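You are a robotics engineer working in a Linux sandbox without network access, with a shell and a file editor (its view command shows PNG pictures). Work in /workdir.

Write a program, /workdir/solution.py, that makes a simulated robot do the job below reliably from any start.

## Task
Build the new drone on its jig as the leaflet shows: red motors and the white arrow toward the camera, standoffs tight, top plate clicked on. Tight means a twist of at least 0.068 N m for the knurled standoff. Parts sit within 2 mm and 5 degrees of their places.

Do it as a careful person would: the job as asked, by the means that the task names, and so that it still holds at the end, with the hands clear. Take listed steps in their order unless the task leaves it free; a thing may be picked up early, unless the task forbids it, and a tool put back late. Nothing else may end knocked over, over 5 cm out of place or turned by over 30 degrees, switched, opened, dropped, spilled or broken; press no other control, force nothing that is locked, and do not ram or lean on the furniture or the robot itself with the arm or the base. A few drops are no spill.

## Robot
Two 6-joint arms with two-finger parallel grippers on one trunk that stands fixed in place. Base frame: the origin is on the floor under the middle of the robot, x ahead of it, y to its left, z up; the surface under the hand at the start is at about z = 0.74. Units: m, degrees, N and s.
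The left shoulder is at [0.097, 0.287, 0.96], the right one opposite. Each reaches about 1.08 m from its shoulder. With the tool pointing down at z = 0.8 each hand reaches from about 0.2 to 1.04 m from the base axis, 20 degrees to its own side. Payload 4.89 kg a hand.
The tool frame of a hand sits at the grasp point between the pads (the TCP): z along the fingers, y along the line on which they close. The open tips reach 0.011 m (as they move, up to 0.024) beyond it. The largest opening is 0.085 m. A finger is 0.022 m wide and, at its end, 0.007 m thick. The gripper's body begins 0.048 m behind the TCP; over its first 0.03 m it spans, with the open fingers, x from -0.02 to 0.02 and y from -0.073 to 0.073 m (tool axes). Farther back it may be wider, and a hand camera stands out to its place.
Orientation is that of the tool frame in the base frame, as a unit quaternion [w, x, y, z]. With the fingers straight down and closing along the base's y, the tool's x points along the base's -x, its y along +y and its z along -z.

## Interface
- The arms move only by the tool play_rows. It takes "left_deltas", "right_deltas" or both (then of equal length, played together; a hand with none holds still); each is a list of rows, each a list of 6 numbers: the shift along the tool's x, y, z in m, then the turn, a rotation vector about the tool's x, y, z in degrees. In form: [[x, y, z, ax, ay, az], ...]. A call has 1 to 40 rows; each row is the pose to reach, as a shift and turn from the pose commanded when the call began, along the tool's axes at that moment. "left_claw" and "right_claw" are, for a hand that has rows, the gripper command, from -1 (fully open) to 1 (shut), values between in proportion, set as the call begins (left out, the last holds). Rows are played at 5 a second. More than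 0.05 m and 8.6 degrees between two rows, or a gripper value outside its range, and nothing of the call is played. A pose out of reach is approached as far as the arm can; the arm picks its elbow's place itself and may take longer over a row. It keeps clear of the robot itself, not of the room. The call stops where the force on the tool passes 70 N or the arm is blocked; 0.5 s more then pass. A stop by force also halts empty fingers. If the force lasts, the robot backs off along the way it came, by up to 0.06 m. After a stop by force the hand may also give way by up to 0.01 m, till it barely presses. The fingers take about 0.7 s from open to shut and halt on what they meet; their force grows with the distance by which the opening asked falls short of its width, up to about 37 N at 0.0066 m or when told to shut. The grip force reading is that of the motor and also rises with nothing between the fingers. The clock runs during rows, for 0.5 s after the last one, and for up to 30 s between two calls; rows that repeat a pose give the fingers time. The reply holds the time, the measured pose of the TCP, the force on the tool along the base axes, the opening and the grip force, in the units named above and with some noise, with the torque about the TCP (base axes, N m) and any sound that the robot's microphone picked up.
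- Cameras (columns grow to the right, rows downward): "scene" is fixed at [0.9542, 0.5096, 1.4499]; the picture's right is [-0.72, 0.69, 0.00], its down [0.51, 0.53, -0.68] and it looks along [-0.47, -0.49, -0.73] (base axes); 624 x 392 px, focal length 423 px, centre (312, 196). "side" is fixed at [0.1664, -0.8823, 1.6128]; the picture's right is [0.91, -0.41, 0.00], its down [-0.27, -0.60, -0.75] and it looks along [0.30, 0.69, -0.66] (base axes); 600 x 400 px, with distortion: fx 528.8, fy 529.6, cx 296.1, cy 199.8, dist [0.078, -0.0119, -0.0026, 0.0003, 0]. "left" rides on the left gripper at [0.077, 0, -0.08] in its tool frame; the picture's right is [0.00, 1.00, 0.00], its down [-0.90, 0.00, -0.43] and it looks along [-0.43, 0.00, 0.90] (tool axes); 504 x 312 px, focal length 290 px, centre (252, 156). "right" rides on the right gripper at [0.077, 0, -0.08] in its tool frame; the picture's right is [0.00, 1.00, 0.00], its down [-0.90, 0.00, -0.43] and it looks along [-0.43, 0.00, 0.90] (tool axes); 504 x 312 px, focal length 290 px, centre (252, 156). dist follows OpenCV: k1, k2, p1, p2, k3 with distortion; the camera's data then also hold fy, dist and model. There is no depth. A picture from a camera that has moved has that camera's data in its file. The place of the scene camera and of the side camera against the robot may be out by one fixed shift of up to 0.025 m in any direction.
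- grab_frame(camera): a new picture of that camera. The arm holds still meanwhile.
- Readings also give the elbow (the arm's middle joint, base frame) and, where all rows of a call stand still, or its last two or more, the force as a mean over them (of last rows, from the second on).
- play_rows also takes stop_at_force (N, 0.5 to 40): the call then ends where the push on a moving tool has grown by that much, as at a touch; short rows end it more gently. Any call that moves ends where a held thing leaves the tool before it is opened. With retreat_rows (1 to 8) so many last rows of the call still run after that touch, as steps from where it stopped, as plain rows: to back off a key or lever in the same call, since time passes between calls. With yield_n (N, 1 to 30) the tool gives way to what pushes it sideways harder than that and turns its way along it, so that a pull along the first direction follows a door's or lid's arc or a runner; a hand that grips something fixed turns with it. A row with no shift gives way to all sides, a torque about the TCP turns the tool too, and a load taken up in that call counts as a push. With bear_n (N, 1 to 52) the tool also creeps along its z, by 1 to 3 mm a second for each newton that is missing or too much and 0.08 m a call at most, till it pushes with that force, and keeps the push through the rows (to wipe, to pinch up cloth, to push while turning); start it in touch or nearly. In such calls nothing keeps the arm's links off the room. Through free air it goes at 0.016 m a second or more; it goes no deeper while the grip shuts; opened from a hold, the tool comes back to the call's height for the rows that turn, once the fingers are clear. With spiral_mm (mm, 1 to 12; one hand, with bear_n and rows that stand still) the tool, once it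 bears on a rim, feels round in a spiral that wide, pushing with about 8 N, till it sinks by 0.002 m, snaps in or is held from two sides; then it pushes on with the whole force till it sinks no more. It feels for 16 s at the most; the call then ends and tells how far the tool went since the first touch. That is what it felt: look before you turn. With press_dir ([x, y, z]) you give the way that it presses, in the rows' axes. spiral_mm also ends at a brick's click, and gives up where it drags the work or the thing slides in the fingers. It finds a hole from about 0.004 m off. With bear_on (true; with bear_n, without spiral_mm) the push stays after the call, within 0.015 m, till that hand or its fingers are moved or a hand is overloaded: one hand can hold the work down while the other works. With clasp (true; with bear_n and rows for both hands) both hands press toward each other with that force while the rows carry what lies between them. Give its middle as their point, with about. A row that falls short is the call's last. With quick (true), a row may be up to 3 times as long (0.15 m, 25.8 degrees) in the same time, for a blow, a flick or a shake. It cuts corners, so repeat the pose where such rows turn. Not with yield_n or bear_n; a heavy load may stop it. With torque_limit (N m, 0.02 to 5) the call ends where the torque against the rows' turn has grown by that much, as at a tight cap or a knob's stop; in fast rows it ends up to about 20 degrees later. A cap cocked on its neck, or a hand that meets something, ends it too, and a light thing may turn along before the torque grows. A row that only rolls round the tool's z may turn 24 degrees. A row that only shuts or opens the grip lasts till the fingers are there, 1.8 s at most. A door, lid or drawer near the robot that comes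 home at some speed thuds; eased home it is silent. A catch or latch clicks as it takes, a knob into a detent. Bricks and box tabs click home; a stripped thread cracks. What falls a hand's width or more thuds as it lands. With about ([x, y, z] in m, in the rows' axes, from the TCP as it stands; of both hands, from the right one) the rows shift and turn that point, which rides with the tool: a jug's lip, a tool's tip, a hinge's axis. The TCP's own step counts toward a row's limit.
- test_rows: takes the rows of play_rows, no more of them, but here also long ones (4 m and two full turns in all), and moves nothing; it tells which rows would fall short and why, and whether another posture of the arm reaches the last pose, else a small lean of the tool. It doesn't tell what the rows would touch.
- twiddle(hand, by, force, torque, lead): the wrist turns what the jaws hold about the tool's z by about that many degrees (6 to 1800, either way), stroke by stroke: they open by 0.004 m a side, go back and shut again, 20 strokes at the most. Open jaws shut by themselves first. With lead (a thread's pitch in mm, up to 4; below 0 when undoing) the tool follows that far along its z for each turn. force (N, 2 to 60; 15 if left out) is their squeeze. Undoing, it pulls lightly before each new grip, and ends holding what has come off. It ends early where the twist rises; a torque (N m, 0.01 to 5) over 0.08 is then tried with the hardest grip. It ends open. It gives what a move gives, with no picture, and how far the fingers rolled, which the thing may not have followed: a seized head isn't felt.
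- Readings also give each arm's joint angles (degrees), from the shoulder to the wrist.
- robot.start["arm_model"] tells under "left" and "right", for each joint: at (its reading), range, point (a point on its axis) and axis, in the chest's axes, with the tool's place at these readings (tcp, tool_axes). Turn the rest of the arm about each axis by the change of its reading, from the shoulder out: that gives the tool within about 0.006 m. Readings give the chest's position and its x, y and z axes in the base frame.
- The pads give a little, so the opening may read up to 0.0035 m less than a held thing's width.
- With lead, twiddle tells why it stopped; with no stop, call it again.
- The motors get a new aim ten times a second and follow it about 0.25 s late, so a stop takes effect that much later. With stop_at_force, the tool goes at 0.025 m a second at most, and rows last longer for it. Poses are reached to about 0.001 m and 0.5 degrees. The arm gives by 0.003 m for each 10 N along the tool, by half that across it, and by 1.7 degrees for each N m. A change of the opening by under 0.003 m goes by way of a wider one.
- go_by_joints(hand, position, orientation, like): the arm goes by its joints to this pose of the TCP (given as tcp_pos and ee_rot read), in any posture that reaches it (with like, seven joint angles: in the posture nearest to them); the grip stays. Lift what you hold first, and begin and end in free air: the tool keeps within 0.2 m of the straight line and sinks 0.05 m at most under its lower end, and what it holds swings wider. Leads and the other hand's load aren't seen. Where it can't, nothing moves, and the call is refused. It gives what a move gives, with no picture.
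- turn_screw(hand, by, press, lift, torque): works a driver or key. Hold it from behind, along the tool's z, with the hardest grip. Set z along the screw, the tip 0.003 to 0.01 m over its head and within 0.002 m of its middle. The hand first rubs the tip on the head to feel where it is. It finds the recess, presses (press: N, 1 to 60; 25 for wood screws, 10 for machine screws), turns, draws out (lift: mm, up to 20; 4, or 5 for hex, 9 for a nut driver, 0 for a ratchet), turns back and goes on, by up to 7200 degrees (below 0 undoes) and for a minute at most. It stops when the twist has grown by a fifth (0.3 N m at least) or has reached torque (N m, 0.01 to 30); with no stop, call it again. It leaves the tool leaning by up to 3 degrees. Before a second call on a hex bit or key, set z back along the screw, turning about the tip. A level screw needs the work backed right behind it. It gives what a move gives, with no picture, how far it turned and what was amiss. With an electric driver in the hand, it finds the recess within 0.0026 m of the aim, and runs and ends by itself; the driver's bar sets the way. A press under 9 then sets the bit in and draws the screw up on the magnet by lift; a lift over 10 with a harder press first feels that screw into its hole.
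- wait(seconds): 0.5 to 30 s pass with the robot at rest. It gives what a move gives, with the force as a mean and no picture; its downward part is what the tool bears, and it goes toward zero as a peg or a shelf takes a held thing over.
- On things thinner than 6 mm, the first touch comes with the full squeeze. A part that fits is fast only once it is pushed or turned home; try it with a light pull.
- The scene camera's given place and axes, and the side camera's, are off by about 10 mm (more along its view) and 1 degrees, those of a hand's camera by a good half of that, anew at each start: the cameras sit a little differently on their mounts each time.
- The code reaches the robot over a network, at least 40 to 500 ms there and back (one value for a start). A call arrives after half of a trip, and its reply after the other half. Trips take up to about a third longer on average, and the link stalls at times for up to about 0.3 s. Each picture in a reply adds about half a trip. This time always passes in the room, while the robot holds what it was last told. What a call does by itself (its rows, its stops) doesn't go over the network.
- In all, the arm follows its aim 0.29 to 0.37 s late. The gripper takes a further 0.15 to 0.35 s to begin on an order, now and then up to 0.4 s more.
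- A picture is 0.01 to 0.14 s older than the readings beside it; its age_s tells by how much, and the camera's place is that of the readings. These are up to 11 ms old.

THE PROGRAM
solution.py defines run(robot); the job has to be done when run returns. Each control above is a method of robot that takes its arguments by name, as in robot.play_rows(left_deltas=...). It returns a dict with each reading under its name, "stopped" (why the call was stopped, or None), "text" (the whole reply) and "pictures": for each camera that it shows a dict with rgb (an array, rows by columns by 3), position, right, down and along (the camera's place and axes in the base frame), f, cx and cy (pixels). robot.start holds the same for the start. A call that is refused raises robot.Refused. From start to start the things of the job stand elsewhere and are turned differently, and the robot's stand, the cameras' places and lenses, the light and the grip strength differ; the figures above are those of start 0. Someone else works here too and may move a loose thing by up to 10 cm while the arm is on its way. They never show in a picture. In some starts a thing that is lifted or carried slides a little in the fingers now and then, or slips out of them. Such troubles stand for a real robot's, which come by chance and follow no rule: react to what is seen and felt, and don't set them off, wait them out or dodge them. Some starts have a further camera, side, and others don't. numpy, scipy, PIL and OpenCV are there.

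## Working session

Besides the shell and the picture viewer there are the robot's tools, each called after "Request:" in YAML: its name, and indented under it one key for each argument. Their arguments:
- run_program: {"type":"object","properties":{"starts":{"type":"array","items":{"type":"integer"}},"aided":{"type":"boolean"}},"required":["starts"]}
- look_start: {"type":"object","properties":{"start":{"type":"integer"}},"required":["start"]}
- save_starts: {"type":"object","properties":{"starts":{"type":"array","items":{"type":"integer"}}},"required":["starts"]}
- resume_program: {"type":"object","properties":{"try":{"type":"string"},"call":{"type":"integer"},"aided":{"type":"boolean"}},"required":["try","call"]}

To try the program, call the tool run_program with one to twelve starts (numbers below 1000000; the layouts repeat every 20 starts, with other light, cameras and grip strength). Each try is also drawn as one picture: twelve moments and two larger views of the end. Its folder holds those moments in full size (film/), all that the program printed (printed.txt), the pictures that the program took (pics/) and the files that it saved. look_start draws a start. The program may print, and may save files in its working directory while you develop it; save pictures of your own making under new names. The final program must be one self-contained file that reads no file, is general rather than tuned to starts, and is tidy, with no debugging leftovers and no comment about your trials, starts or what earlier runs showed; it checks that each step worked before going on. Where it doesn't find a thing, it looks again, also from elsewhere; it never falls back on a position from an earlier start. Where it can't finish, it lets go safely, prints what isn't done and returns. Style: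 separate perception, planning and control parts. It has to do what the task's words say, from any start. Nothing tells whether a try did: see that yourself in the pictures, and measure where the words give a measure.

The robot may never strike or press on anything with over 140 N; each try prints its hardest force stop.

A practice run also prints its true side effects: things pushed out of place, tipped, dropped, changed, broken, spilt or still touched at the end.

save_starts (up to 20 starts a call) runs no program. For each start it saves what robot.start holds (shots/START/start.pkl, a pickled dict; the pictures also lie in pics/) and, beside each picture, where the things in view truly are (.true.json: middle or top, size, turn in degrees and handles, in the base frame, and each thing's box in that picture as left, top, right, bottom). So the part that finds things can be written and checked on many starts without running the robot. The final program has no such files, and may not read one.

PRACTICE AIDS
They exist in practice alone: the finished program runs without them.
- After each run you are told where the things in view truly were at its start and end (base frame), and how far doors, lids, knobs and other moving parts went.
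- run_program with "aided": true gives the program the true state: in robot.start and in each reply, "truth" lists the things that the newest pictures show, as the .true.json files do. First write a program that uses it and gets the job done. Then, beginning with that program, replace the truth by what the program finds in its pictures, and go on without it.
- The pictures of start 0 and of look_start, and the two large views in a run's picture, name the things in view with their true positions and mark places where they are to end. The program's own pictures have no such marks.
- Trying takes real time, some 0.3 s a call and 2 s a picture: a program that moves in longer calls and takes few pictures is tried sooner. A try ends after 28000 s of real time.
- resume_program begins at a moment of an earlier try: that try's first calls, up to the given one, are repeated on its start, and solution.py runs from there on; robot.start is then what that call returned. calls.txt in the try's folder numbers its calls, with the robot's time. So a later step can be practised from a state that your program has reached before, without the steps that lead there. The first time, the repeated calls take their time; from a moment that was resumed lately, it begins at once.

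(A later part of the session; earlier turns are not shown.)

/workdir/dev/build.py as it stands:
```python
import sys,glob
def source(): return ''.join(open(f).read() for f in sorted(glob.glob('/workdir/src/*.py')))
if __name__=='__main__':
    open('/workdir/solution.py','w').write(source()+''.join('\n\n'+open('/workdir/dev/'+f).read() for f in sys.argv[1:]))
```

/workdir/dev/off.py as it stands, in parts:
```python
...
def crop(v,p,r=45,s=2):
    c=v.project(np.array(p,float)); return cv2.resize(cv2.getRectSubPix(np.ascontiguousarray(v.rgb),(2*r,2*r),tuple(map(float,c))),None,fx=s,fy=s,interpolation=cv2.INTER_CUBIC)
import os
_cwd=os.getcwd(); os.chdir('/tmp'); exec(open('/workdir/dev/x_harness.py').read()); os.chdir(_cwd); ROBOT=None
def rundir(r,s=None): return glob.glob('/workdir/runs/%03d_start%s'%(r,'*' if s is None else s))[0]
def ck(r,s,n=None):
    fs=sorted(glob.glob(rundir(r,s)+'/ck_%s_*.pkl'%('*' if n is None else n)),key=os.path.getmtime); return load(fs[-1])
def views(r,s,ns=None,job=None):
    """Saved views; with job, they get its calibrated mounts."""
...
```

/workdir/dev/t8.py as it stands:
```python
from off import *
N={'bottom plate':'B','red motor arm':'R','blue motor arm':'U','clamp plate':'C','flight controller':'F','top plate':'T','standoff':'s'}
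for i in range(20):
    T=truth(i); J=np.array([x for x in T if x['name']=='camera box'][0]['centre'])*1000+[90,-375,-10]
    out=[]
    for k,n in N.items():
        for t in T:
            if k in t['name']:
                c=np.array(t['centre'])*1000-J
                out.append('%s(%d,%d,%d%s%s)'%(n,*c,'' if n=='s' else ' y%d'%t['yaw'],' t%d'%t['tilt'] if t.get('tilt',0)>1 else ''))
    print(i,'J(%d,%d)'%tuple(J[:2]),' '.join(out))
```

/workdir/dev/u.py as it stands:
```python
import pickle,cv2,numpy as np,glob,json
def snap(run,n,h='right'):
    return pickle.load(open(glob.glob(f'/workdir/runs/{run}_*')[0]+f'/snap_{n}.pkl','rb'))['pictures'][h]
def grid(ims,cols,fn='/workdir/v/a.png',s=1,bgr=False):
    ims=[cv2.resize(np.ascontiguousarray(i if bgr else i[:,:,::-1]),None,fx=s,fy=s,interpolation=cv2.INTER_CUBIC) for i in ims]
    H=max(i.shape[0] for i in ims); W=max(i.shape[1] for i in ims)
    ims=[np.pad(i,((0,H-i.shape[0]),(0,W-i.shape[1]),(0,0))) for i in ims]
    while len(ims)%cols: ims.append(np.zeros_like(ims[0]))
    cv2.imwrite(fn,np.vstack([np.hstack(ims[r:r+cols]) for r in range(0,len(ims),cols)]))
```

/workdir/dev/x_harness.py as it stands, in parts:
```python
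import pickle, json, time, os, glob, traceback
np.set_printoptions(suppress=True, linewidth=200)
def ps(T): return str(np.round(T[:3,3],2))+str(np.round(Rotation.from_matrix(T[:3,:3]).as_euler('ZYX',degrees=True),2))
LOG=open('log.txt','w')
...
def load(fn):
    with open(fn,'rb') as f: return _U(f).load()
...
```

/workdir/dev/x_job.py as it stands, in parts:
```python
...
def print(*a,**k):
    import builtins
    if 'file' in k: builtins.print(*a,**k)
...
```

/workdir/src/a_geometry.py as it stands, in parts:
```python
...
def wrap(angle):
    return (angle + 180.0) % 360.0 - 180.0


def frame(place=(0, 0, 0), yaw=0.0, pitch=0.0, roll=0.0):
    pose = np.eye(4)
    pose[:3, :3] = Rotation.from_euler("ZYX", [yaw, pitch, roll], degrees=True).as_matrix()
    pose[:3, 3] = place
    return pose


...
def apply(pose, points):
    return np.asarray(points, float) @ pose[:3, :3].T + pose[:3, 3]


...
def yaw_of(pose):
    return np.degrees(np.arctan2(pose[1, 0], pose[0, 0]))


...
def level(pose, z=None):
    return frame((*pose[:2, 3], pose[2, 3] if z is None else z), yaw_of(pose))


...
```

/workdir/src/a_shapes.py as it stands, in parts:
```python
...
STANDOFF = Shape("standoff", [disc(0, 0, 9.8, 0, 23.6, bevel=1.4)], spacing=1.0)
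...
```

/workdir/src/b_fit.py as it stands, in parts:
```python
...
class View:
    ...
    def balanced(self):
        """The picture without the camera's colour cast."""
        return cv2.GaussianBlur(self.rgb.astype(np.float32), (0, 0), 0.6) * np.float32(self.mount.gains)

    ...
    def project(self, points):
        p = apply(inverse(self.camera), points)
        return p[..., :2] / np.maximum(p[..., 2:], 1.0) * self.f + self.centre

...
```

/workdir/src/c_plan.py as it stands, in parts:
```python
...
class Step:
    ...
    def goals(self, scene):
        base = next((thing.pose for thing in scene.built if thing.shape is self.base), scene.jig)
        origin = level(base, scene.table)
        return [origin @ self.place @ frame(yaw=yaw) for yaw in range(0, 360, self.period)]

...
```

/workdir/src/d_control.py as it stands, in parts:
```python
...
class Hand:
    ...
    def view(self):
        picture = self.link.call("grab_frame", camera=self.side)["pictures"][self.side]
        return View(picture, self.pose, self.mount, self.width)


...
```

```bash
cd /workdir; cat src/b_jig.py src/c_kin.py; python3 dev/t8.py | cut -c1-260
```

```text
def agreement(shape, pose, views, others=()):
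    """The share of the shape's edges in sight that the pictures bear out, and how many are in sight."""
    found = [edge_equations(shape, pose, view, 2, others) for view in views]
    offsets, weights = (np.concatenate([f[k] for f in found]) for k in (3, 4))
    return float(np.mean(np.minimum(weights * 4, 1) * robust(offsets, 1.4))) if len(offsets) else 0.0, len(offsets)


# For each colour: ranges of hue (degrees), each with the least saturation and brightness.
COLOURS = {"red": [(335, 14, 0.4, 30)], "blue": [(205, 260, 0.36, 20)], "lime": [(66, 100, 0.45, 50)],
           "brass": [(39, 68, 0.42, 50), (33, 39, 0.58, 60)], "orange": [(18, 38, 0.68, 60)]}


def round_kernel(size):
    return cv2.getStructuringElement(cv2.MORPH_ELLIPSE, (int(size) | 1,) * 2)


def colour_mask(view, colour):
    """The pixels of a colour. The purple spacers are joined into one patch; white is white on green."""
    picture, per_mm = view.balanced, view.f / (view.camera[2, 3] - TABLE)
    hsv = cv2.cvtColor(picture, cv2.COLOR_RGB2HSV)
    red, green, blue = cv2.split(picture)
    if colour == "purple":
        purple = np.minimum(red + 12, blue) - green
        dots = (purple - cv2.GaussianBlur(np.maximum(purple, 0), (0, 0), 4 * per_mm) > 6) & (purple > 9)
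        dots &= green < cv2.GaussianBlur(green, (0, 0), 4 * per_mm) - 10
        return cv2.dilate(dots.astype(np.uint8), round_kernel(24 * per_mm))
    if colour == "white":
        least = picture.min(2)
        bright = cv2.morphologyEx(least, cv2.MORPH_TOPHAT, round_kernel(15 * per_mm)) > 0.3 * least
        return (bright & (hsv[..., 1] < 0.2) & (cv2.GaussianBlur(green - red, (0, 0), 7 * per_mm) > 5)).astype(np.uint8)
    mask = np.any([((hsv[..., 0] - low) % 360 < (high - low) % 360) & (hsv[..., 1:] > least).all(-1)
                   for low, high, *least in COLOURS[colour]], axis=0).astype(np.uint8)
    if colour != "brass":
        mask = cv2.morphologyEx(mask, cv2.MORPH_CLOSE, round_kernel(7 * per_mm))
    mask = cv2.drawContours(mask, cv2.findContours(mask, cv2.RETR_EXTERNAL, cv2.CHAIN_APPROX_SIMPLE)[0], -1, 1, -1)
    return cv2.morphologyEx(mask, cv2.MORPH_OPEN, round_kernel(3 * per_mm))


def spots(view, colour, z, least, most):
    """The middles of the whole patches of a colour, taken to lie at height z, with an area (mm2) in the given range."""
    _, _, stats, middles = cv2.connectedComponentsWithStats(colour_mask(view, colour))
    points = view.on_level(middles[1:], z)
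    depths = apply(inverse(view.camera), points)[:, 2]
    areas = stats[1:, cv2.CC_STAT_AREA] * (depths / view.f) ** 2
    whole = ((stats[1:, :2] > 0) & (stats[1:, :2] + stats[1:, 2:4] < view.size)).all(1)
    return points[whole & (depths > 0) & (areas > least) & (areas < most)]


def find_jig(view):
    """The jig's pose from its green cradle and its two red ones, or None."""
    best, best_score = None, 0.4
    reds, greens = spots(view, "red", TABLE + 27, 250, 2000), spots(view, "lime", TABLE + 27, 250, 2000)
    for (left, right), green in itertools.product(itertools.permutations(reds, 2), greens):
        across = left - right
        pose = frame((left + right) / 2 * (1, 1, 0) + UP * TABLE, np.degrees(np.arctan2(-across[0], across[1])))
        pose = pose @ frame((79, 0, 0))
        if abs(np.linalg.norm(across) - 158) < 15 and np.linalg.norm(apply(pose, (-69, 0, 27)) - green) < 12:
            pose = fit_pose(JIG, pose, [view], (7, 5, 3, 2), firmness=(30, 30, 30, 1, 1, 10))
            score, _ = agreement(JIG, pose, [view])
            if score > best_score:
                best, best_score = frame(pose[:3, 3], yaw_of(pose)), score
    return best


def calibrate(jig, views):
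    """Fits the jig's pose and the cameras' mounts together. Returns the jig's pose."""
    mounts = list({id(view.mount): view.mount for view in views}.values())
    hints = [fit_pose(JIG, jig, [view], (14, 10, 7, 5, 3), firmness=(20, 20, 20, 1, 1, 2)) for view in views]
    slack = np.r_[100, 100, 100, 0.02, 0.02, 100, np.tile([10, 10, 10, 1, 1, 1], len(mounts))]
    for reach in (0, 3, 2, 2, 2):
        rows, offsets, weights = [], [], []
        for view, hint in zip(views, hints):
            seen = jig if reach else hint
            _, world, gain, offset, weight = edge_equations(JIG, seen, view, reach or 2)
            offset = offset + dot(gain, world - apply(jig @ inverse(seen), world))
            row, camera = np.zeros((len(world), len(slack))), view.camera
            own, first = -pose_rows(world, gain, camera[:3, 3]), 6 + 6 * mounts.index(view.mount)
            row[:, :6] = pose_rows(world, gain, jig[:3, 3])
            row[:, first:first + 6] = np.c_[own[:, :3] @ camera[:3, :3], own[:, 3:] @ camera[:3, :3]]
            rows, offsets, weights = rows + [row], offsets + [offset], weights + [weight]
        rows, offsets, weights = (np.concatenate(part) for part in (rows, offsets, weights))
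        step = np.zeros(len(slack))
        for scale in (2, 1, 0.7) if reach else (30, 8, 4, 2, 1):
            weighted = rows.T * (weights * robust(offsets - rows @ step, scale))
            step = np.linalg.solve(weighted @ rows + np.diag(slack ** -2), weighted @ offsets)
        jig = frame(jig[:3, 3] + step[:3], yaw_of(jig) + step[5])
        for mount, change in zip(mounts, step[6:].reshape(-1, 6)):
            mount.pose = mount.pose @ screw(change[:3], change[3:])
    return jig


def balance_colours(jig, views):
    """Sets the gains of the views' camera so that the jig's white block comes out grey."""
    points = apply(jig, [(x, y, SEAT) for x in range(-12, 13, 4) for y in range(-12, 13, 4)])
    pixels = [np.round(view.project(points[view.shows(points)])).astype(int) for view in views]
    colours = np.vstack([view.rgb[p[:, 1], p[:, 0]] for view, p in zip(views, pixels)]).astype(float)
    colours = colours[colours.max(1) < 250]
    if len(colours) > 20:
        white = np.median(colours, axis=0)
        views[0].mount.gains = white.mean() / white


def find_holders(jig, views):
    """Those of the jig's holders that the pictures show beside it."""
    return [Thing(shape, jig) for shape in HOLDERS if agreement(shape, jig, views)[0] > 0.2]


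def find_slopes(views, table):
    """Leaflets and other tall printed things, as boards fitted to features seen in two pictures."""
    sift, matcher, points = cv2.SIFT_create(contrastThreshold=0.02), cv2.BFMatcher(), [np.zeros((0, 3))]
    features = [(view, *sift.detectAndCompute(cv2.cvtColor(view.rgb, cv2.COLOR_RGB2GRAY), None)) for view in views]
    for (one, keys_one, looks_one), (two, keys_two, looks_two) in itertools.combinations(features, 2):
        start, base = one.camera[:3, 3], (two.camera - one.camera)[:3, 3]
        if min(len(keys_one), len(keys_two)) < 2 or not 50 < np.linalg.norm(base) < 280:
            continue
        pairs = [m for m, n in matcher.knnMatch(looks_one, looks_two, k=2) if m.distance < 0.75 * n.distance]
        a = unit(one.rays(np.reshape([keys_one[m.queryIdx].pt for m in pairs], (-1, 2))))
        b = unit(two.rays(np.reshape([keys_two[m.trainIdx].pt for m in pairs], (-1, 2))))
        normal = np.cross(a, b)
        depth = dot(np.cross(base, b), normal) / np.maximum(dot(normal, normal), 1e-9)
        sound = (np.abs(unit(normal) @ base) < 1.5) & (dot(normal, normal) > 0.02) & (depth > 100)
        points.append((start + a * depth[:, None])[sound])
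    points = np.vstack(points)
    points = np.unique(points[(points[:, 2] > table + 45) & (points[:, 2] < table + 260)].round(), axis=0)
    boards, chance = [], np.random.default_rng(0)
    while len(points) >= 25:
        trios = points[chance.integers(len(points), size=(1500, 3))]
        normals = unit(np.cross(trios[:, 1] - trios[:, 0], trios[:, 2] - trios[:, 0]))
        near = np.abs(normals @ points.T - dot(normals, trios[:, 0])[:, None]) < 2
        near &= (np.abs(np.abs(normals[:, 2]) - 0.5) < 0.12)[:, None]
        inside = near[near.sum(1).argmax()]
        if inside.sum() < 25:
            break
        boards.append(board_through(points[inside], table))
        points = points[boards[-1].distance(points) > 12]
    return boards


def board_through(points, table):
    """A leaning board that stands on the table and reaches well beyond the points on its face."""
    middle = points.mean(0)
    normal = np.linalg.svd(points - middle, full_matrices=False)[2][2]
    normal = normal * np.sign(normal[2])
    along = unit(np.cross(UP, normal))
    rise = np.cross(normal, along)
    pose = frame(middle - rise * (middle[2] - table) / rise[2])
    pose[:3, :3] = np.c_[along, rise, normal]
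    low, high = np.percentile((points - middle) @ along, (1, 99))
    width = max(high - low + 120, 2 * LEAFLET_WIDTH - (high - low))
    return Thing(Shape("leaflet", [Block((low + high) / 2, 150, width, 300, -40, 0, edges="")], skin_spacing=25), pose)


# ======================================================================================
# Planning
# ======================================================================================
DOWN = frame(pitch=180)


class Kinematics:
    """An arm's joints, from the model that the robot gives."""

    def __init__(self, model, readings, tool):
        chest, axes = np.array(readings["chest position"]), np.array(readings["chest axes"])
        used = np.linalg.norm(model["axis"], axis=1) > 0.5
        self.rest, self.limits = np.array(model["at"])[used], np.array(model["range"])[used]
        self.points = (np.array(model["point"])[used] @ axes + chest) * 1000
        self.axes = unit(np.array(model["axis"])[used] @ axes)
        self.tool = tool

    def forward(self, joints):
        """The tool's pose, and a point and the direction of each joint's axis."""
        chain, points, axes = np.eye(4), [], []
        for point, axis, change in zip(self.points, self.axes, np.radians(joints - self.rest)):
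            points.append(apply(chain, point))
            axes.append(chain[:3, :3] @ axis)
            step = np.eye(4)
            step[:3, :3] = cv2.Rodrigues(axis * change)[0]
            step[:3, 3] = point - step[:3, :3] @ point
            chain = chain @ step
        return chain @ self.tool, np.array(points), np.array(axes)

    def solve(self, pose, margin=0.0):
        """The joint angles that reach the pose in the arm's usual posture, or None."""
        def bearing(tool):
            return np.degrees(np.arctan2(*(tool[:2, 3] - self.points[0, :2])[::-1]))

        joints, swing = self.rest.copy(), wrap(bearing(pose) - bearing(self.tool))
        joints[0] += swing * self.axes[0, 2]
        joints[-1] += wrap(yaw_of(pose) - yaw_of(self.tool) - swing) * self.axes[-1, 2]
        for _ in range(25):
            tool, points, axes = self.forward(joints)
            error = np.r_[(pose - tool)[:3, 3] / 300, cv2.Rodrigues(pose[:3, :3] @ tool[:3, :3].T)[0].ravel()]
            if np.abs(error).max() < 1e-4:
                joints[-1] = wrap(joints[-1])
                inside = (joints > self.limits[:, 0] + margin) & (joints < self.limits[:, 1] - margin)
                return joints if inside.all() else None
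            slopes = np.c_[np.cross(axes, tool[:3, 3] - points) / 300, axes].T
            step = np.linalg.solve(slopes.T @ slopes + 1e-5 * np.eye(6), slopes.T @ error)
            joints += np.degrees(step * min(1, 0.4 / np.abs(step).max()))
        return None

    def path(self, waypoints, step):
        """Rows along straight lines between the waypoints, within the limits of one row."""
        poses = []
        for a, b in zip(waypoints, waypoints[1:]):
            if max(gap(a, b)) < 1e-3:
                continue
            start, end = self.solve(a, -3), self.solve(b, -3)
            if start is None or end is None:
                raise Trouble("a pose is out of the arm's reach")
            shares = np.linspace(0, 1, 13)
            turning = [a] + [self.forward(start + (end - start) * share)[0] for share in shares[1:-1]] + [b]
            turn = max(gap(p, q)[1] for p, q in zip(turning, turning[1:])) * 12
            count = int(max(1, np.ceil(gap(a, b)[0] / step), np.ceil(turn / 8.3)))
            for share in np.arange(1, count + 1) / count:
                pose = self.forward(start + (end - start) * share)[0] if share < 1 else b.copy()
                pose[:3, 3] = a[:3, 3] + (b - a)[:3, 3] * share
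                poses.append(pose)
        return poses or list(waypoints[-1:])


def looking_at(point, distance, yaw, slant, mount=NOMINAL_MOUNT):
    """The tool pose whose camera sees the point from this distance, slant degrees off plumb."""
    tool = frame(yaw=yaw) @ frame(pitch=25.5 - slant) @ DOWN
    camera = tool @ mount
    return shifted(tool, np.asarray(point) - distance * camera[:3, 2] - camera[:3, 3])
0 J(646,0) B(-212,285,12 y-16) R(-22,-166,20 y101) R(37,153,20 y46) U(71,300,20 y-50) U(130,-182,20 y-106) C(-153,-23,12 y-142 t8) F(-169,-96,5 y7) T(-50,-296,11 y-24) s(-118,-166,12) s(-210,120,12) s(-96,235,15) s(-3,231,12)
1 J(546,-50) B(-210,201,12 y-3) R(152,-321,20 y87) R(98,206,20 y-87) U(-181,391,20 y-110) U(79,-228,20 y-112) C(-130,-279,14 y127 t14) F(138,-90,5 y-68) T(-93,-169,11 y156) s(70,321,12) s(-138,-48,12) s(-201,-48,12)
2 J(696,-50) B(-172,235,24 y-116 t10) R(-98,-306,20 y137) R(119,210,20 y-75) U(11,217,20 y-95) U(34,-228,20 y-105) C(-211,-222,7 y-89) F(-128,-52,5 y-80) T(-81,-150,11 y-132) s(-174,-100,12) s(-54,277,12) s(-89,129,12) s(-39,189,12)
3 J(646,0) B(-149,255,23 y83 t6) R(48,-230,20 y169) R(88,228,20 y15) U(35,381,20 y-76) U(47,-287,20 y0) C(-33,41,15 y139) F(-190,-135,5 y162) T(-84,-175,11 y-74) s(-231,19,12) s(-135,-42,12) s(-45,130,12) s(100,-153,12)
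4 J(596,0) B(-155,220,23 y-180 t18) R(105,-186,20 y-79) R(48,351,20 y143) U(-53,152,20 y-159) U(126,-30,20 y-85) C(-216,-55,7 y-123) F(-160,-184,5 y-154) T(-58,-193,11 y-82) s(-150,-111,12) s(142,58,12) s(-22,277,12) s(41,-268,12)
5 J(696,-150) B(-143,262,22 y104 t6) R(132,-171,20 y-98) R(78,363,20 y77) U(49,239,20 y-168) U(-169,-181,20 y-172) C(-6,-62,15 y-61) F(-227,-286,5 y43) T(-52,-257,11 y-174) s(29,-129,12) s(-63,-158,12) s(126,156,12) s(88,51,20)
6 J(696,-100) B(-4,145,17 y-176 t4) R(10,-321,20 y58) R(144,21,20 y57) U(110,298,20 y-84) U(137,-223,20 y-94) C(33,-52,15 y144) F(16,-131,5 y111) T(-92,-183,11 y-167) s(-162,-97,12) s(-134,-66,12) s(-113,-271,12) s(-133,-26,12)
7 J(646,0) B(-221,289,12 y13) R(-1,-233,20 y-102) R(208,267,20 y137) U(132,-39,20 y-74) U(106,-221,20 y88) C(-23,-119,13 y147 t9) F(-67,-261,5 y54) T(-205,-196,11 y108) s(48,69,20) s(-107,149,12) s(41,31,20) s(-14,215,12)
8 J(596,50) B(-137,269,22 y89 t5) R(91,-141,20 y-126) R(138,125,20 y88) U(-26,127,20 y1) U(173,-234,20 y-2) C(-201,-120,7 y-93) F(-136,86,5 y-156) T(-63,-248,11 y27) s(-48,3,20) s(-63,-34,20) s(74,220,12) s(-219,20,12)
9 J(646,-100) B(-149,255,23 y58 t7) R(-112,-301,20 y111) R(111,291,20 y-97) U(141,153,20 y88) U(52,-165,20 y8) C(137,-292,7 y-143) F(-139,152,5 y4) T(-148,-105,11 y132) s(55,246,12) s(55,204,12) s(-117,-31,5 t90) s(150,36,12)
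10 J(646,50) B(-61,217,24 y33 t10) R(27,-194,20 y-85) R(131,-19,20 y106) U(-222,137,20 y86) U(120,-213,20 y-105) C(-160,-245,19 y-90) F(-199,-273,5 y-170) T(-154,-129,11 y-13) s(-145,181,12) s(-214,-43,12) s(-86,-290,12) s(123,124,12)
11 J(696,0) B(-156,-36,18 y-86 t6) R(19,-178,20 y83) R(108,293,20 y-126) U(84,173,20 y29) U(139,-171,20 y79) C(-171,-152,7 y-165) F(-87,-273,5 y25) T(-64,-150,11 y178) s(-1,24,20) s(-162,-209,12) s(-150,299,12) s(138,30,12)
12 J(646,-50) B(-172,206,20 y-109 t18) R(-122,-119,20 y162) R(84,357,20 y162) U(15,147,20 y-151) U(63,-215,20 y52) C(-141,-231,19 y-29 t19) F(-171,-32,5 y-167) T(-35,-243,11 y174) s(11,296,12) s(-231,-234,12) s(37,-11,20) s(116,160,12)
13 J(696,-50) B(99,304,12 y95) R(-162,-158,20 y-155) R(133,54,20 y81) U(-209,215,20 y-78) U(126,-193,20 y89) C(-174,-62,7 y108) F(-37,-266,5 y35) T(42,-181,11 y-110) s(106,192,12) s(-25,204,12) s(-139,184,12) s(147,-112,12)
14 J(646,50) B(-146,265,22 y116 t8) R(11,-163,20 y82) R(85,330,20 y-172) U(48,194,20 y138) U(-167,-119,20 y-119) C(-70,-188,7 y-172) F(-58,-123,5 y35) T(105,-210,11 y12) s(137,23,12) s(-99,118,5 t90) s(-132,-11,12) s(132,-52,12)
15 J(646,-50) B(-212,172,15 y-172 t6) R(30,-209,20 y-90) R(178,289,20 y173) U(62,176,20 y50) U(118,-215,20 y-65) C(-169,21,20 y-82 t25) F(-210,-106,5 y52) T(-46,-154,11 y177) s(-64,-38,20) s(-115,-120,12) s(140,-47,12) s(-166,-85,12)
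16 J(646,50) B(-152,144,20 y171 t14) R(-48,-123,20 y2) R(116,213,20 y94) U(-231,-34,20 y-93) U(144,-149,20 y94) C(-153,-32,11 y143 t8) F(-105,-234,5 y-1) T(40,-233,11 y175) s(88,-35,20) s(-25,316,12) s(-41,187,12) s(122,-46,12)
17 J(546,0) B(-165,271,25 y64 t8) R(-198,-236,20 y68) R(-5,261,20 y69) U(159,335,20 y-122) U(151,-86,20 y-100) C(-208,-122,7 y75) F(-92,-137,5 y80) T(-7,-227,11 y-143) s(-4,-134,12) s(-213,73,12) s(-63,38,20) s(-102,149,12)
18 J(646,-100) B(-187,267,21 y175 t14) R(4,-145,20 y-145) R(122,117,20 y-84) U(18,249,20 y-111) U(115,-212,20 y-69) C(-137,-169,7 y-103) F(-216,208,5 y146) T(-53,-284,11 y-136) s(129,-34,12) s(-203,-121,12) s(-69,28,20) s(-208,-68,12)
19 J(546,0) B(-212,227,12 y-177) R(-26,-228,20 y-179) R(-77,149,20 y31) U(175,337,20 y-105) U(44,212,20 y108) C(-185,-129,18 y18) T(103,-143,12 y-146) s(-152,-56,12) s(-127,69,12) s(-228,32,12) s(-117,-287,12)
```

```bash
cd /workdir; python3 - <<'E'
import re
s=open('src/c_plan.py').read()
s=s.replace("""        origin = level(base, scene.table)
""","""        quarters = round(wrap(yaw_of(scene.jig) - yaw_of(base)) / 90)
        origin = level(base, scene.table) @ frame(yaw=90 * quarters)
""")
open('src/c_plan.py','w').write(s)
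h=open('dev/x_harness.py').read()
h=h.replace("np.set_printoptions(suppress=True, linewidth=200)","np.set_printoptions(suppress=True, linewidth=200)\nimport warnings; warnings.filterwarnings('ignore','Gimbal')")
open('dev/x_harness.py','w').write(h)
E
grep -n -E "^(end|ENDS|TAKE|measure stand|TROUBLE|load stand)|grab_frame" runs/017_start14/log.txt | sed -n '/^59[0-9]/,/^76[0-9]/p' | cut -c1-230 | head -70
```

```text
594:  #440 grab_frame left
596:  #442 grab_frame left
598:  #444 grab_frame left
599:measure standoff [-99.5  106.53   4.99][-92.74  90.   179.45] -> True [-99.89 106.61   5.02][-93.16  90.   179.29] [0.84, 0.66, 0.82]
601:  #446 grab_frame left
602:end None
605:  #449 grab_frame left
606:end 0.39215686274509803
607:ENDS False
608:TAKE left standoff [-99.89 106.61   5.02][-93.16  90.   179.29] grip [-21.1   0.   18. ][ 0. 90.  0.] to [-105.22  144.1     4.9 ][29.99 90.    0.  ]
620:  #461 grab_frame left
621:load standoff [17.99  0.28 21.36][ -1.13 -89.51   1.31] pin [-0.4 -0.1  0.  -0.   0.  -0. ] 0.70 free [-1.5 -0.1  0.9 -0.   2.  -0. ]
624:  #464 grab_frame left
632:  #471 grab_frame left
634:  #473 grab_frame left
636:  #475 grab_frame left
637:measure standoff [-105.22  144.1     4.9 ][29.99 90.    0.  ] -> True [-105.95  143.12    4.94][29.79 90.    0.  ] [0.87, 0.82, 0.93]
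639:  #477 grab_frame left
640:end 0.34536082474226804
643:  #480 grab_frame left
644:end 0.4342105263157895
645:ENDS False
646:TAKE left standoff [-105.95  143.12    4.94][29.79 90.    0.  ] grip [-21.1   0.   24. ][ 0. 90.  0.] to [-105.22  144.1     4.9 ][29.99 90.    0.  ]
655:  #489 grab_frame left
656:load standoff [24.41  0.2  21.17][-138.48  -89.74  138.59] pin [-0.4 -0.  -0.  -0.   0.   0. ] 0.85 free [-0.2  0.  -0.   0.   1.5  0. ]
659:  #492 grab_frame left
666:  #498 grab_frame left
668:  #500 grab_frame left
670:  #502 grab_frame left
671:measure standoff [-105.22  144.1     4.9 ][29.99 90.    0.  ] -> True [-104.85  143.71    4.93][30.37 90.    0.  ] [0.82, 0.69, 0.86]
673:  #504 grab_frame left
674:end 0.3711340206185567
677:  #507 grab_frame left
678:end 0.4413793103448276
679:ENDS False
680:TAKE left standoff [-104.85  143.71    4.93][30.37 90.    0.  ] grip [-21.1   0.   24. ][ 0. 90.  0.] to [-105.22  144.1     4.9 ][29.99 90.    0.  ]
690:  #517 grab_frame left
691:load standoff [23.61  0.01 20.74][-29.81 -89.84  29.81] pin [-0.4  0.1  0.   0.   0.   0. ] 0.90 free [-0.2  0.1 -0.2  0.   1.6  0. ]
694:  #520 grab_frame left
702:  #527 grab_frame left
704:  #529 grab_frame left
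706:  #531 grab_frame left
707:measure standoff [-105.22  144.1     4.9 ][29.99 90.    0.  ] -> True [-105.84  143.07    4.94][30.23 90.    0.  ] [0.83, 0.78, 0.94]
709:  #533 grab_frame left
710:end 0.3179190751445087
713:  #536 grab_frame left
714:end 0.43243243243243246
715:ENDS True
716:TAKE left standoff [-105.84  143.07    4.94][30.23 90.    0.  ] grip [-20.47   0.    29.84][180.  40. 180.] to [-93.75 150.72   0.6 ][-150.01    7.     -0.  ]
723:  #543 grab_frame left
724:load standoff [ 3.24 -0.14 36.57][-179.83  -40.3   179.99] pin [ 0.1  0.1 -0.  -0.  -0.   0. ] 0.70 free [ 0.3  0.8 -0.3 -0.   0.2  0. ]
728:  #547 grab_frame left
735:  #553 grab_frame left
737:  #555 grab_frame left
739:  #557 grab_frame left
740:measure standoff [-93.75 150.72   0.  ][-150.01    0.      0.  ] -> True [-92.49 151.27   0.02][-150.01    0.      0.  ] [0.93, 0.93, 0.79]
741:TAKE left standoff [-92.49 151.27   0.02][-150.01    0.      0.  ] grip [ 0. -0. 39.][-40.   0. 180.] to [ 21.24 -21.5   33.5 ][179.46   0.     0.  ]
750:  #566 grab_frame left
751:load standoff [-0.57  0.17 39.03][ -39.87   -0.09 -179.93] pin [-0.2 -0.3  0.   0.  -0.   0. ] 0.76 free [-0.4 -0.3  0.3  0.  -0.5  0. ]
755:  #569 grab_frame left
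782:  #592 grab_frame left
784:  #594 grab_frame left
786:  #596 grab_frame left
788:measure standoff [ 21.24 -21.5   33.5 ][179.46   0.     0.  ] -> True [ 20.47 -20.71  33.56][179.46   0.    -0.  ] [0.95, 0.89, 0.9]
795:  #600 grab_frame right
797:  #602 grab_frame right
799:  #604 grab_frame right
801:TAKE right flight controller [ -57.7  -123.01   -0.87][124.64  -0.23  -0.23] grip [-12.    0.   26.4][ -0.   0. 180.] to [ -65. -165.    0.][119.99   0.     0.  ]
810:  #613 grab_frame right
814:  #616 grab_frame right
```

```bash
cd /workdir/dev; cat > t20.py <<'E'
from off import *
job=ck(17,14); J=job.scene.jig
P={446:(-99.89,106.61,5.02,-93.16-179.29),449:(-99.89,106.61,5.02,-93.16-179.29),477:(-105.95,143.12,4.94,29.79),480:(-105.95,143.12,4.94,29.79),504:(-104.85,143.71,4.93,30.37),507:(-104.85,143.71,4.93,30.37),533:(-105.84,143.07,4.94,30.23),536:(-105.84,143.07,4.94,30.23)}
ims=[]
for v in views(17,14,list(P),job):
    x,y,z,yaw=P[v.n]; T=J@frame((x,y,z),yaw,90); c=apply(T,STANDOFF.middle)
    im=crop(v,c,30,5); im=(255*(im/255.)**0.7).astype('uint8'); cv2.putText(im,str(v.n),(5,20),0,.7,(255,255,0),2)
    for e in (0,23.6):
        q=(v.project(apply(T,(0,0,e)))-v.project(c)+29.5+.5)*5-.5; cv2.circle(im,tuple(np.round(q).astype(int)),2,(255,0,255) if e==0 else (0,255,255),-1)
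    ims.append(im)
grid(ims,4)
E
python3 t20.py
```

```text
(no output)
```

View /workdir/v/a.png

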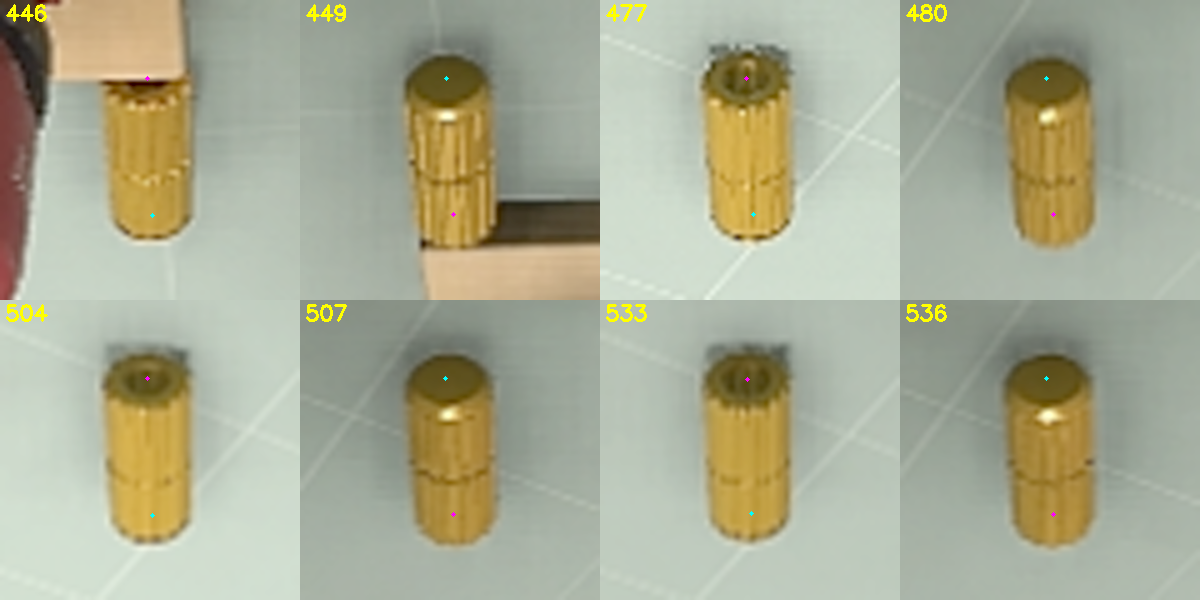

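```bash
cd /workdir/dev; cat >> t20.py <<'E'
def uneven(pose,end,view,R=2.9):
    xy=np.array([(x,y) for x in np.arange(-3,3.1,.5) for y in np.arange(-3,3.1,.5) if np.hypot(x,y)<R])
    px=view.project(apply(pose,np.c_[xy,np.full(len(xy),end)])).astype(np.float32)
    t=cv2.remap(view.balanced[...,0],px[None],None,cv2.INTER_LINEAR)[0]
    return np.round([t.std()/t.mean(),np.subtract(*np.percentile(t,(75,25)))/np.median(t)],3)
for v in views(17,14,list(P),job):
    x,y,z,yaw=P[v.n]; T=J@frame((x,y,z),yaw,90)
    e=0 if v.n in(446,477,504,533) else 23.6
    print(v.n,e,[uneven(T@frame((0,0,d)),e,v,R) for R in (2.9,2.4) for d in (0,.8,-.8)])
E
python3 t20.py
```

```text
446 0 [array([0.394, 0.651]), array([0.408, 1.014]), array([0.333, 0.343]), array([0.416, 0.707]), array([0.446, 1.095]), array([0.303, 0.297])]
449 23.6 [array([0.079, 0.112]), array([0.079, 0.116]), array([0.07 , 0.106]), array([0.059, 0.082]), array([0.077, 0.109]), array([0.051, 0.084])]
477 0 [array([0.181, 0.156]), array([0.156, 0.215]), array([0.173, 0.155]), array([0.175, 0.161]), array([0.129, 0.148]), array([0.193, 0.208])]
480 23.6 [array([0.083, 0.113]), array([0.081, 0.134]), array([0.067, 0.099]), array([0.064, 0.092]), array([0.081, 0.144]), array([0.051, 0.08 ])]
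504 0 [array([0.15 , 0.204]), array([0.144, 0.193]), array([0.138, 0.201]), array([0.166, 0.176]), array([0.1  , 0.133]), array([0.149, 0.226])]
507 23.6 [array([0.07 , 0.096]), array([0.076, 0.128]), array([0.074, 0.103]), array([0.053, 0.071]), array([0.066, 0.093]), array([0.051, 0.076])]
533 0 [array([0.101, 0.131]), array([0.142, 0.199]), array([0.095, 0.129]), array([0.101, 0.142]), array([0.107, 0.147]), array([0.104, 0.147])]
536 23.6 [array([0.07 , 0.096]), array([0.08 , 0.113]), array([0.065, 0.089]), array([0.052, 0.08 ]), array([0.067, 0.095]), array([0.049, 0.074])]
```

```bash
cd /workdir/dev; cat >> t20.py <<'E'
print()
def uneven(pose,end,view,R=2.9):
    xy=np.array([(x,y) for x in np.arange(-4,4.1,.5) for y in np.arange(-4,4.1,.5) if np.hypot(x,y)<R])
    px=view.project(apply(pose,np.c_[xy,np.full(len(xy),end)])).astype(np.float32)
    t=cv2.remap(view.balanced[...,:2].sum(2),px[None],None,cv2.INTER_LINEAR)[0]
    A=np.c_[xy,np.ones(len(xy))]; r=t-A@np.linalg.lstsq(A,t,rcond=None)[0]
    return round(r.std()/t.mean(),3)
for v in views(17,14,list(P),job):
    x,y,z,yaw=P[v.n]; T=J@frame((x,y,z),yaw,90)
    e=0 if v.n in(446,477,504,533) else 23.6
    print(v.n,e,[[float(uneven(T@frame((0,0,d)),e,v,R)) for d in (0,.8,-.8)] for R in (3.3,2.9,2.4) ])
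E
python3 t20.py | tail -8
```

```text
446 0 [[0.215, 0.283, 0.206], [0.208, 0.285, 0.205], [0.192, 0.294, 0.194]]
449 23.6 [[0.02, 0.129, 0.032], [0.015, 0.053, 0.011], [0.011, 0.016, 0.007]]
477 0 [[0.156, 0.162, 0.132], [0.152, 0.144, 0.135], [0.126, 0.113, 0.132]]
480 23.6 [[0.026, 0.122, 0.022], [0.014, 0.07, 0.011], [0.013, 0.016, 0.007]]
504 0 [[0.131, 0.165, 0.094], [0.107, 0.142, 0.092], [0.1, 0.093, 0.09]]
507 23.6 [[0.017, 0.077, 0.045], [0.013, 0.027, 0.018], [0.01, 0.013, 0.01]]
533 0 [[0.121, 0.139, 0.09], [0.098, 0.121, 0.073], [0.09, 0.101, 0.079]]
536 23.6 [[0.017, 0.075, 0.046], [0.016, 0.027, 0.015], [0.013, 0.017, 0.011]]
```

```bash
cd /workdir; grep -l "not clicked" runs/017*/log.txt; f=$(grep -l "not clicked" runs/017*/log.txt|head -1); n=$(grep -n "TAKE.*top plate" $f | head -1 | cut -d: -f1); sed -n "$n,+95p" $f | cut -c1-210 | grep -v grab_frame | head -100
```

```text
runs/017_start14/log.txt
TAKE right top plate [ 105.18 -209.51   -0.18][101.81  -0.41   0.56] grip [ 0.   -0.   35.15][ -0.   0. 180.] to [ 0.14  0.06 51.5 ][179.47   0.     0.  ]
  #658 2011s r rows2 {'claw': 0.22} [ 751.3 -158.6  825.4] F [0.1, 0.9, 1.0] w32.4 g0   
  #659 2012s r rows3  [ 752.6 -159.   796. ] F [0.3, -0.1, 0.1] w32.4 g0   
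  #660 2013s r rows1  [ 751.6 -159.6  797.2] F [-0.8, -0.5, 0.1] w33.1 g0   
  #661 2016s r rows8 {'stop_at_force': 4} [ 752.  -159.6  776. ] F [-0.5, -0.9, 0.4] w32.6 g0   
  #662 2016s r rows1  [ 751.7 -158.9  776.3] F [-0.3, -0.1, 0.3] w32.6 g0   
  #663 2018s r rows1  [ 751.3 -160.2  775.1] F [0.3, -0.5, 0.5] w32.6 g0   
  #664 2019s r rows2 {'claw': 1.0} [ 751.2 -160.1  775.2] F [0.2, -0.2, 0.2] w24.0 g30   
load top plate [ 0.61  0.15 35.13][  0.27   0.16 179.98] pin [ 0.2 -0.  -0.   0.   0.  -0.3] 0.73 free [ 0.1 -0.  -0.5  0.   1.  -0.3]
  #666 2021s r rows4  [ 750.9 -160.5  810.1] F [-0.6, 0.0, -0.6] w24.0 g30   
  #667 2025s r rows12  [647.6  51.  870.7] F [-0.3, 0.2, -0.4] w24.0 g30   
SEAT top plate [ 0.14  0.06 51.5 ][179.47   0.     0.  ]
follow top plate SLID pin [ 1.1  0.   3.4 -0.  -5.1 -0.3] 0.61 free [ 0.7 -0.   3.  -0.  -4.2 -0.2] 0.72
  #669 2027s r rows4  [649.   49.  841.2] F [-0.3, 0.2, 0.1] w24.0 g30   
  #670 2028s r rows1  [649.8  49.7 840.1] F [-0.3, 0.1, -0.6] w24.0 g30   
   miss [ 0.2  0.1 10.1]
  #671 2030s r rows16 {'stop_at_force': 2} [650.2  50.  836.4] F [-1.5, -0.8, 0.0] w24.0 g29 stopped in row 6 (right): TOUCH  
   miss [0.6 0.4 6.4]
  #672 2032s r rows4 {'bear_n': 6, 'press_dir': [-0.08395637149244103, -0.0034926810728091984, 0.9964633103455175]} [650.1  50.2 831.3] F [-2.2, -0.3, 3.9] w24.0 g30   
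   miss [0.5 0.5 1.3]
  #673 2033s r rows4 {'bear_n': 15, 'press_dir': [-0.0819530288010931, -0.0015064233049486902, 0.9966350544503004]} [650.   50.3 831.1] F [-4.8, -2.3, 13.8] w24.0 g30   
TROUBLE the top plate has not clicked
RECOVER
  #674 2034s r rows3  [649.4  48.6 852.5] F [0.1, 0.5, -0.6] w24.0 g30   
  #675 2036s r rows4  [649.9  49.1 887.9] F [-0.6, 1.0, -0.8] w24.0 g31   
  #676 2039s r rows6  [ 644.9 -129.6  820.6] F [0.2, -0.4, 0.0] w24.0 g30   
follow top plate SLID pin [ 0.2 -0.1  4.7 -0.  -1.9  0.3] 0.70 free [ 0.2 -0.   4.2 -0.  -0.9 -0.1] 0.74
  #678 2040s r rows3  [ 643.7 -129.   795.9] F [0.1, 0.4, 0.0] w24.0 g30   
  #679 2042s r rows1  [ 641.6 -130.3  793.8] F [0.9, -0.3, -0.2] w24.0 g30   
  #680 2045s r rows15 {'stop_at_force': 2.5} [ 642.2 -131.   779.6] F [-0.2, 0.2, 1.5] w24.0 g30 stopped in row 12 (right): TOUCH  
  #681 2046s r rows2 {'claw': 0.22} [ 642.1 -131.   779.6] F [-0.1, 0.0, -1.0] w32.8 g0   
  #682 2048s r rows4  [ 642.4 -129.4  821.2] F [0.3, -0.5, -0.8] w32.8 g0   
  #683 2050s r rows3 {'claw': -1.0} [ 657.1 -180.2  824.8] F [0.0, -0.2, 0.2] w85.1 g0   
  #685 2052s r rows4 {'claw': -1.0} [654.2 -81.5 822.4] F [0.2, -0.2, 0.8] w85.1 g0   
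  #687 2054s r rows3 {'claw': -1.0} [ 640.2 -130.   824.6] F [0.8, -0.4, 0.0] w85.1 g0   
measure top plate [  -5. -180.    0.][179.99   0.     0.  ] -> True [  -5.11 -181.      0.34][-179.07   -0.58    0.44] [0.76, 0.76, 0.71]
TAKE right top plate [  -5.11 -181.      0.34][-179.07   -0.58    0.44] grip [ 0.   -0.   35.15][ -0.   0. 180.] to [ 0.14  0.06 51.5 ][179.47   0.     0.  ]
  #689 2057s r rows2 {'claw': 0.22} [ 641.1 -131.2  825.7] F [0.0, 0.2, -0.3] w33.5 g0   
  #690 2058s r rows3  [ 640.6 -131.7  796.8] F [-0.3, 0.4, -0.5] w33.5 g0   
  #691 2061s r rows8 {'stop_at_force': 4} [ 641.8 -130.9  776.6] F [-0.4, 0.2, -0.5] w33.5 g0   
  #692 2062s r rows1  [ 640.4 -130.6  774.6] F [-0.1, 0.2, 0.2] w33.5 g0   
  #693 2063s r rows1  [ 640.8 -131.3  775.6] F [-0.2, 0.0, -0.1] w33.5 g0   
  #694 2065s r rows2 {'claw': 1.0} [ 640.9 -131.3  775.8] F [0.0, 1.1, 0.3] w24.0 g30   
load top plate [-0.11  0.29 35.73][  0.32  -0.12 179.89] pin [-0.1 -0.1 -0.   0.   0.  -0.8] 0.67 free [-0.1 -0.1 -0.4 -0.   0.8 -0.8]
  #696 2067s r rows4  [ 641.3 -131.   810.1] F [1.0, 0.1, 0.2] w24.0 g30   
  #697 2069s r rows7  [648.3  49.3 873.5] F [1.1, 0.3, -0.9] w24.0 g30   
SEAT top plate [ 0.14  0.06 51.5 ][179.47   0.     0.  ]
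follow top plate  pin [ 0.1 -0.1 -0.  -0.   0.  -0.2] 0.76 free [-0.  -0.  -0.3  0.   0.7 -0.6] 0.75
  #699 2071s r rows4  [647.1  49.5 837.3] F [0.0, -0.1, 0.2] w24.0 g30   
  #700 2072s r rows1  [645.5  50.  836.7] F [0.1, 1.2, -0.3] w24.0 g29   
  #701 2073s r rows1  [645.5  49.9 837.8] F [0.0, -0.4, -0.9] w24.0 g30   
  #702 2074s r rows1  [645.5  49.9 837.8] F [1.2, 0.7, -0.6] w24.0 g30   
   miss [-0.6  0.2 10.5]
  #703 2076s r rows16 {'stop_at_force': 2} [645.2  49.4 832.5] F [0.1, 0.3, 0.3] w24.0 g29 stopped in row 8 (right): TOUCH  
   miss [-0.9 -0.3  5.2]
  #704 2078s r rows4 {'bear_n': 6, 'press_dir': [0.001991982072161351, -0.004003963964324322, 0.9999900000899993]} [645.8  49.7 826.6] F [-1.2, -0.7, 2.2] w24.0 g30   heard: snap 
   miss [-0.4 -0.1 -0.7]
  #705 2080s r rows4 {'bear_n': 15, 'press_dir': [-3.999980000100001e-06, -0.0019999900000500005, 0.9999980000100004]} [645.9  49.7 826.6] F [-2.0, -1.7, 15.1] w24.0 g30   
  #706 2082s r rows2 {'claw': 0.22} [645.9  49.7 826.6] F [-0.3, -0.8, 0.2] w32.9 g0   
  #707 2084s r rows5  [644.9  50.4 861.1] F [-1.0, -0.6, 0.0] w32.9 g0   
  #708 2086s r rows3 {'claw': -1.0} [660.8  -0.9 867.7] F [0.7, -0.3, 1.0] w85.3 g0   
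  #710 2088s r rows4 {'claw': -1.0} [660.9 100.8 869.3] F [0.0, -1.1, 0.6] w85.3 g0   
  #712 2090s r rows3 {'claw': -1.0} [646.9  49.8 867. ] F [-0.1, -0.6, 0.1] w85.3 g0   
frame [ 0.19  0.09 24.51][-0.29 -0.03 -0.01] [-0.52  0.1  30.86][-0.61 -0.    0.42]
measure top plate [ 0.14  0.06 51.5 ][179.47   0.     0.  ] -> True [-0.21  0.09 51.04][179.55  -0.43   0.31] [0.74, 0.74, 0.67]
CHECK top plate True [ 0.4  -0.46  0.55]
STEP 12 True cpu 5
  #714 2092s r wait {'seconds': 0.5} [646.9  50.  867. ] F [-0.5, -0.3, 1.1] w85.3 g0   
CHECKPOINT 714 step
RECOVER
  #715 2096s r rows17  [ 401.5 -516.7 1051.5] F [0.0, 0.9, 1.1] w85.3 g0   
END 12
```

```bash
cd /workdir; python3 -c "
import json
d=json.load(open('shots/0/pics/000_scene.true.json'))
print(d.keys())
for t in d['things']:
    if 'stand' in str(t) or 'bottom' in str(t): print(t)
" | cut -c1-420; cat dev/x_3.py | head -30
```

```text
dict_keys(['time_s', 'things'])
{'name': 'bottom plate', 'centre': [0.434, 0.285, 0.752], 'size': [0.056, 0.145, 0.024], 'yaw': -16.0, 'tilt': 0, 'foot_top_z': [0.74, 0.764], 'box': [394, 209, 449, 270]}
{'name': 'knurled standoff', 'centre': [0.528, -0.166, 0.752], 'size': [0.01, 0.01, 0.024], 'yaw': 45.0, 'tilt': 0, 'foot_top_z': [0.74, 0.764], 'box': [244, 146, 249, 156]}
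{'name': 'knurled standoff', 'centre': [0.436, 0.12, 0.752], 'size': [0.01, 0.01, 0.024], 'yaw': 5.0, 'tilt': 0, 'foot_top_z': [0.74, 0.764], 'box': [356, 189, 361, 199]}
{'name': 'knurled standoff', 'centre': [0.55, 0.235, 0.755], 'size': [0.01, 0.01, 0.024], 'yaw': 108.0, 'tilt': 0, 'foot_top_z': [0.743, 0.767], 'box': [360, 248, 366, 259]}
{'name': 'knurled standoff', 'centre': [0.643, 0.231, 0.752], 'size': [0.01, 0.01, 0.024], 'yaw': -34.0, 'tilt': 0, 'foot_top_z': [0.74, 0.764], 'box': [325, 276, 331, 287]}
def put_standoff(job,k,corner,lead):
    sc=job.scene; thing=sorted([t for t in sc.loose if t.shape is STANDOFF],key=lambda t:t.middle[1])[0]
    hand=job.use('right' if thing.middle[1]<sc.jig[1,3]+130 else 'left')
    grip=Grip((0,0,13.5),180-yaw_of(thing.pose)+180,9.9)
    grip=Grip((0,0,13.5),-yaw_of(thing.pose),9.9)
    pick(job,hand,thing,grip)
    target=sc.built[-1-k].pose@frame((corner[0]*STUD,corner[1]*STUD,2))
    target=frame(target[:3,3],yaw_of(hand.pose@hand.load.pose))
    job.go(hand,raised(target,30)@inverse(hand.load.pose)); inhand(job,hand)
    tool=target@inverse(hand.load.pose); hole=apply(hand.load.pose,(0,0,0))
    hand.travel([raised(tool,13)],step=5); log('settle',hand.settle(raised(tool,13),hole)); inhand(job,hand)
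    t=hand.feel(-UP*13,3); log('feel',t,rel(hand,target)); inhand(job,hand)
    if k%2==0:
        hand.hold(bear_n=4); log('bear',rel(hand,target)); inhand(job,hand)
    for n in range(6):
        r=job.link.call('twiddle',hand=hand.side,by=720 if n==0 and k==0 else 1800,force=15,torque=0.1,lead=lead); log(r['text'][:r['text'].find('time:')],'...',r['text'][r['text'].find('chest axes'):][80:]); log('twiddled',rel(hand,target),hand.reading('moment'))
        hand.view()
        if r['stopped']: break
    thing.pose=target
    hand.travel([raised(hand.pose,40)],step=10)
    hand.load=None; sc.built.append(thing); look(job,hand,thing,frame(thing.middle+UP*10,yaw_of(hand.pose)+180)@DOWN)
def run(robot):
    job=begin(robot)
    try:
        put_standoff(job,0,(1,-1),0.7); ckp(job,'s')
    except Exception: log(traceback.format_exc())
```

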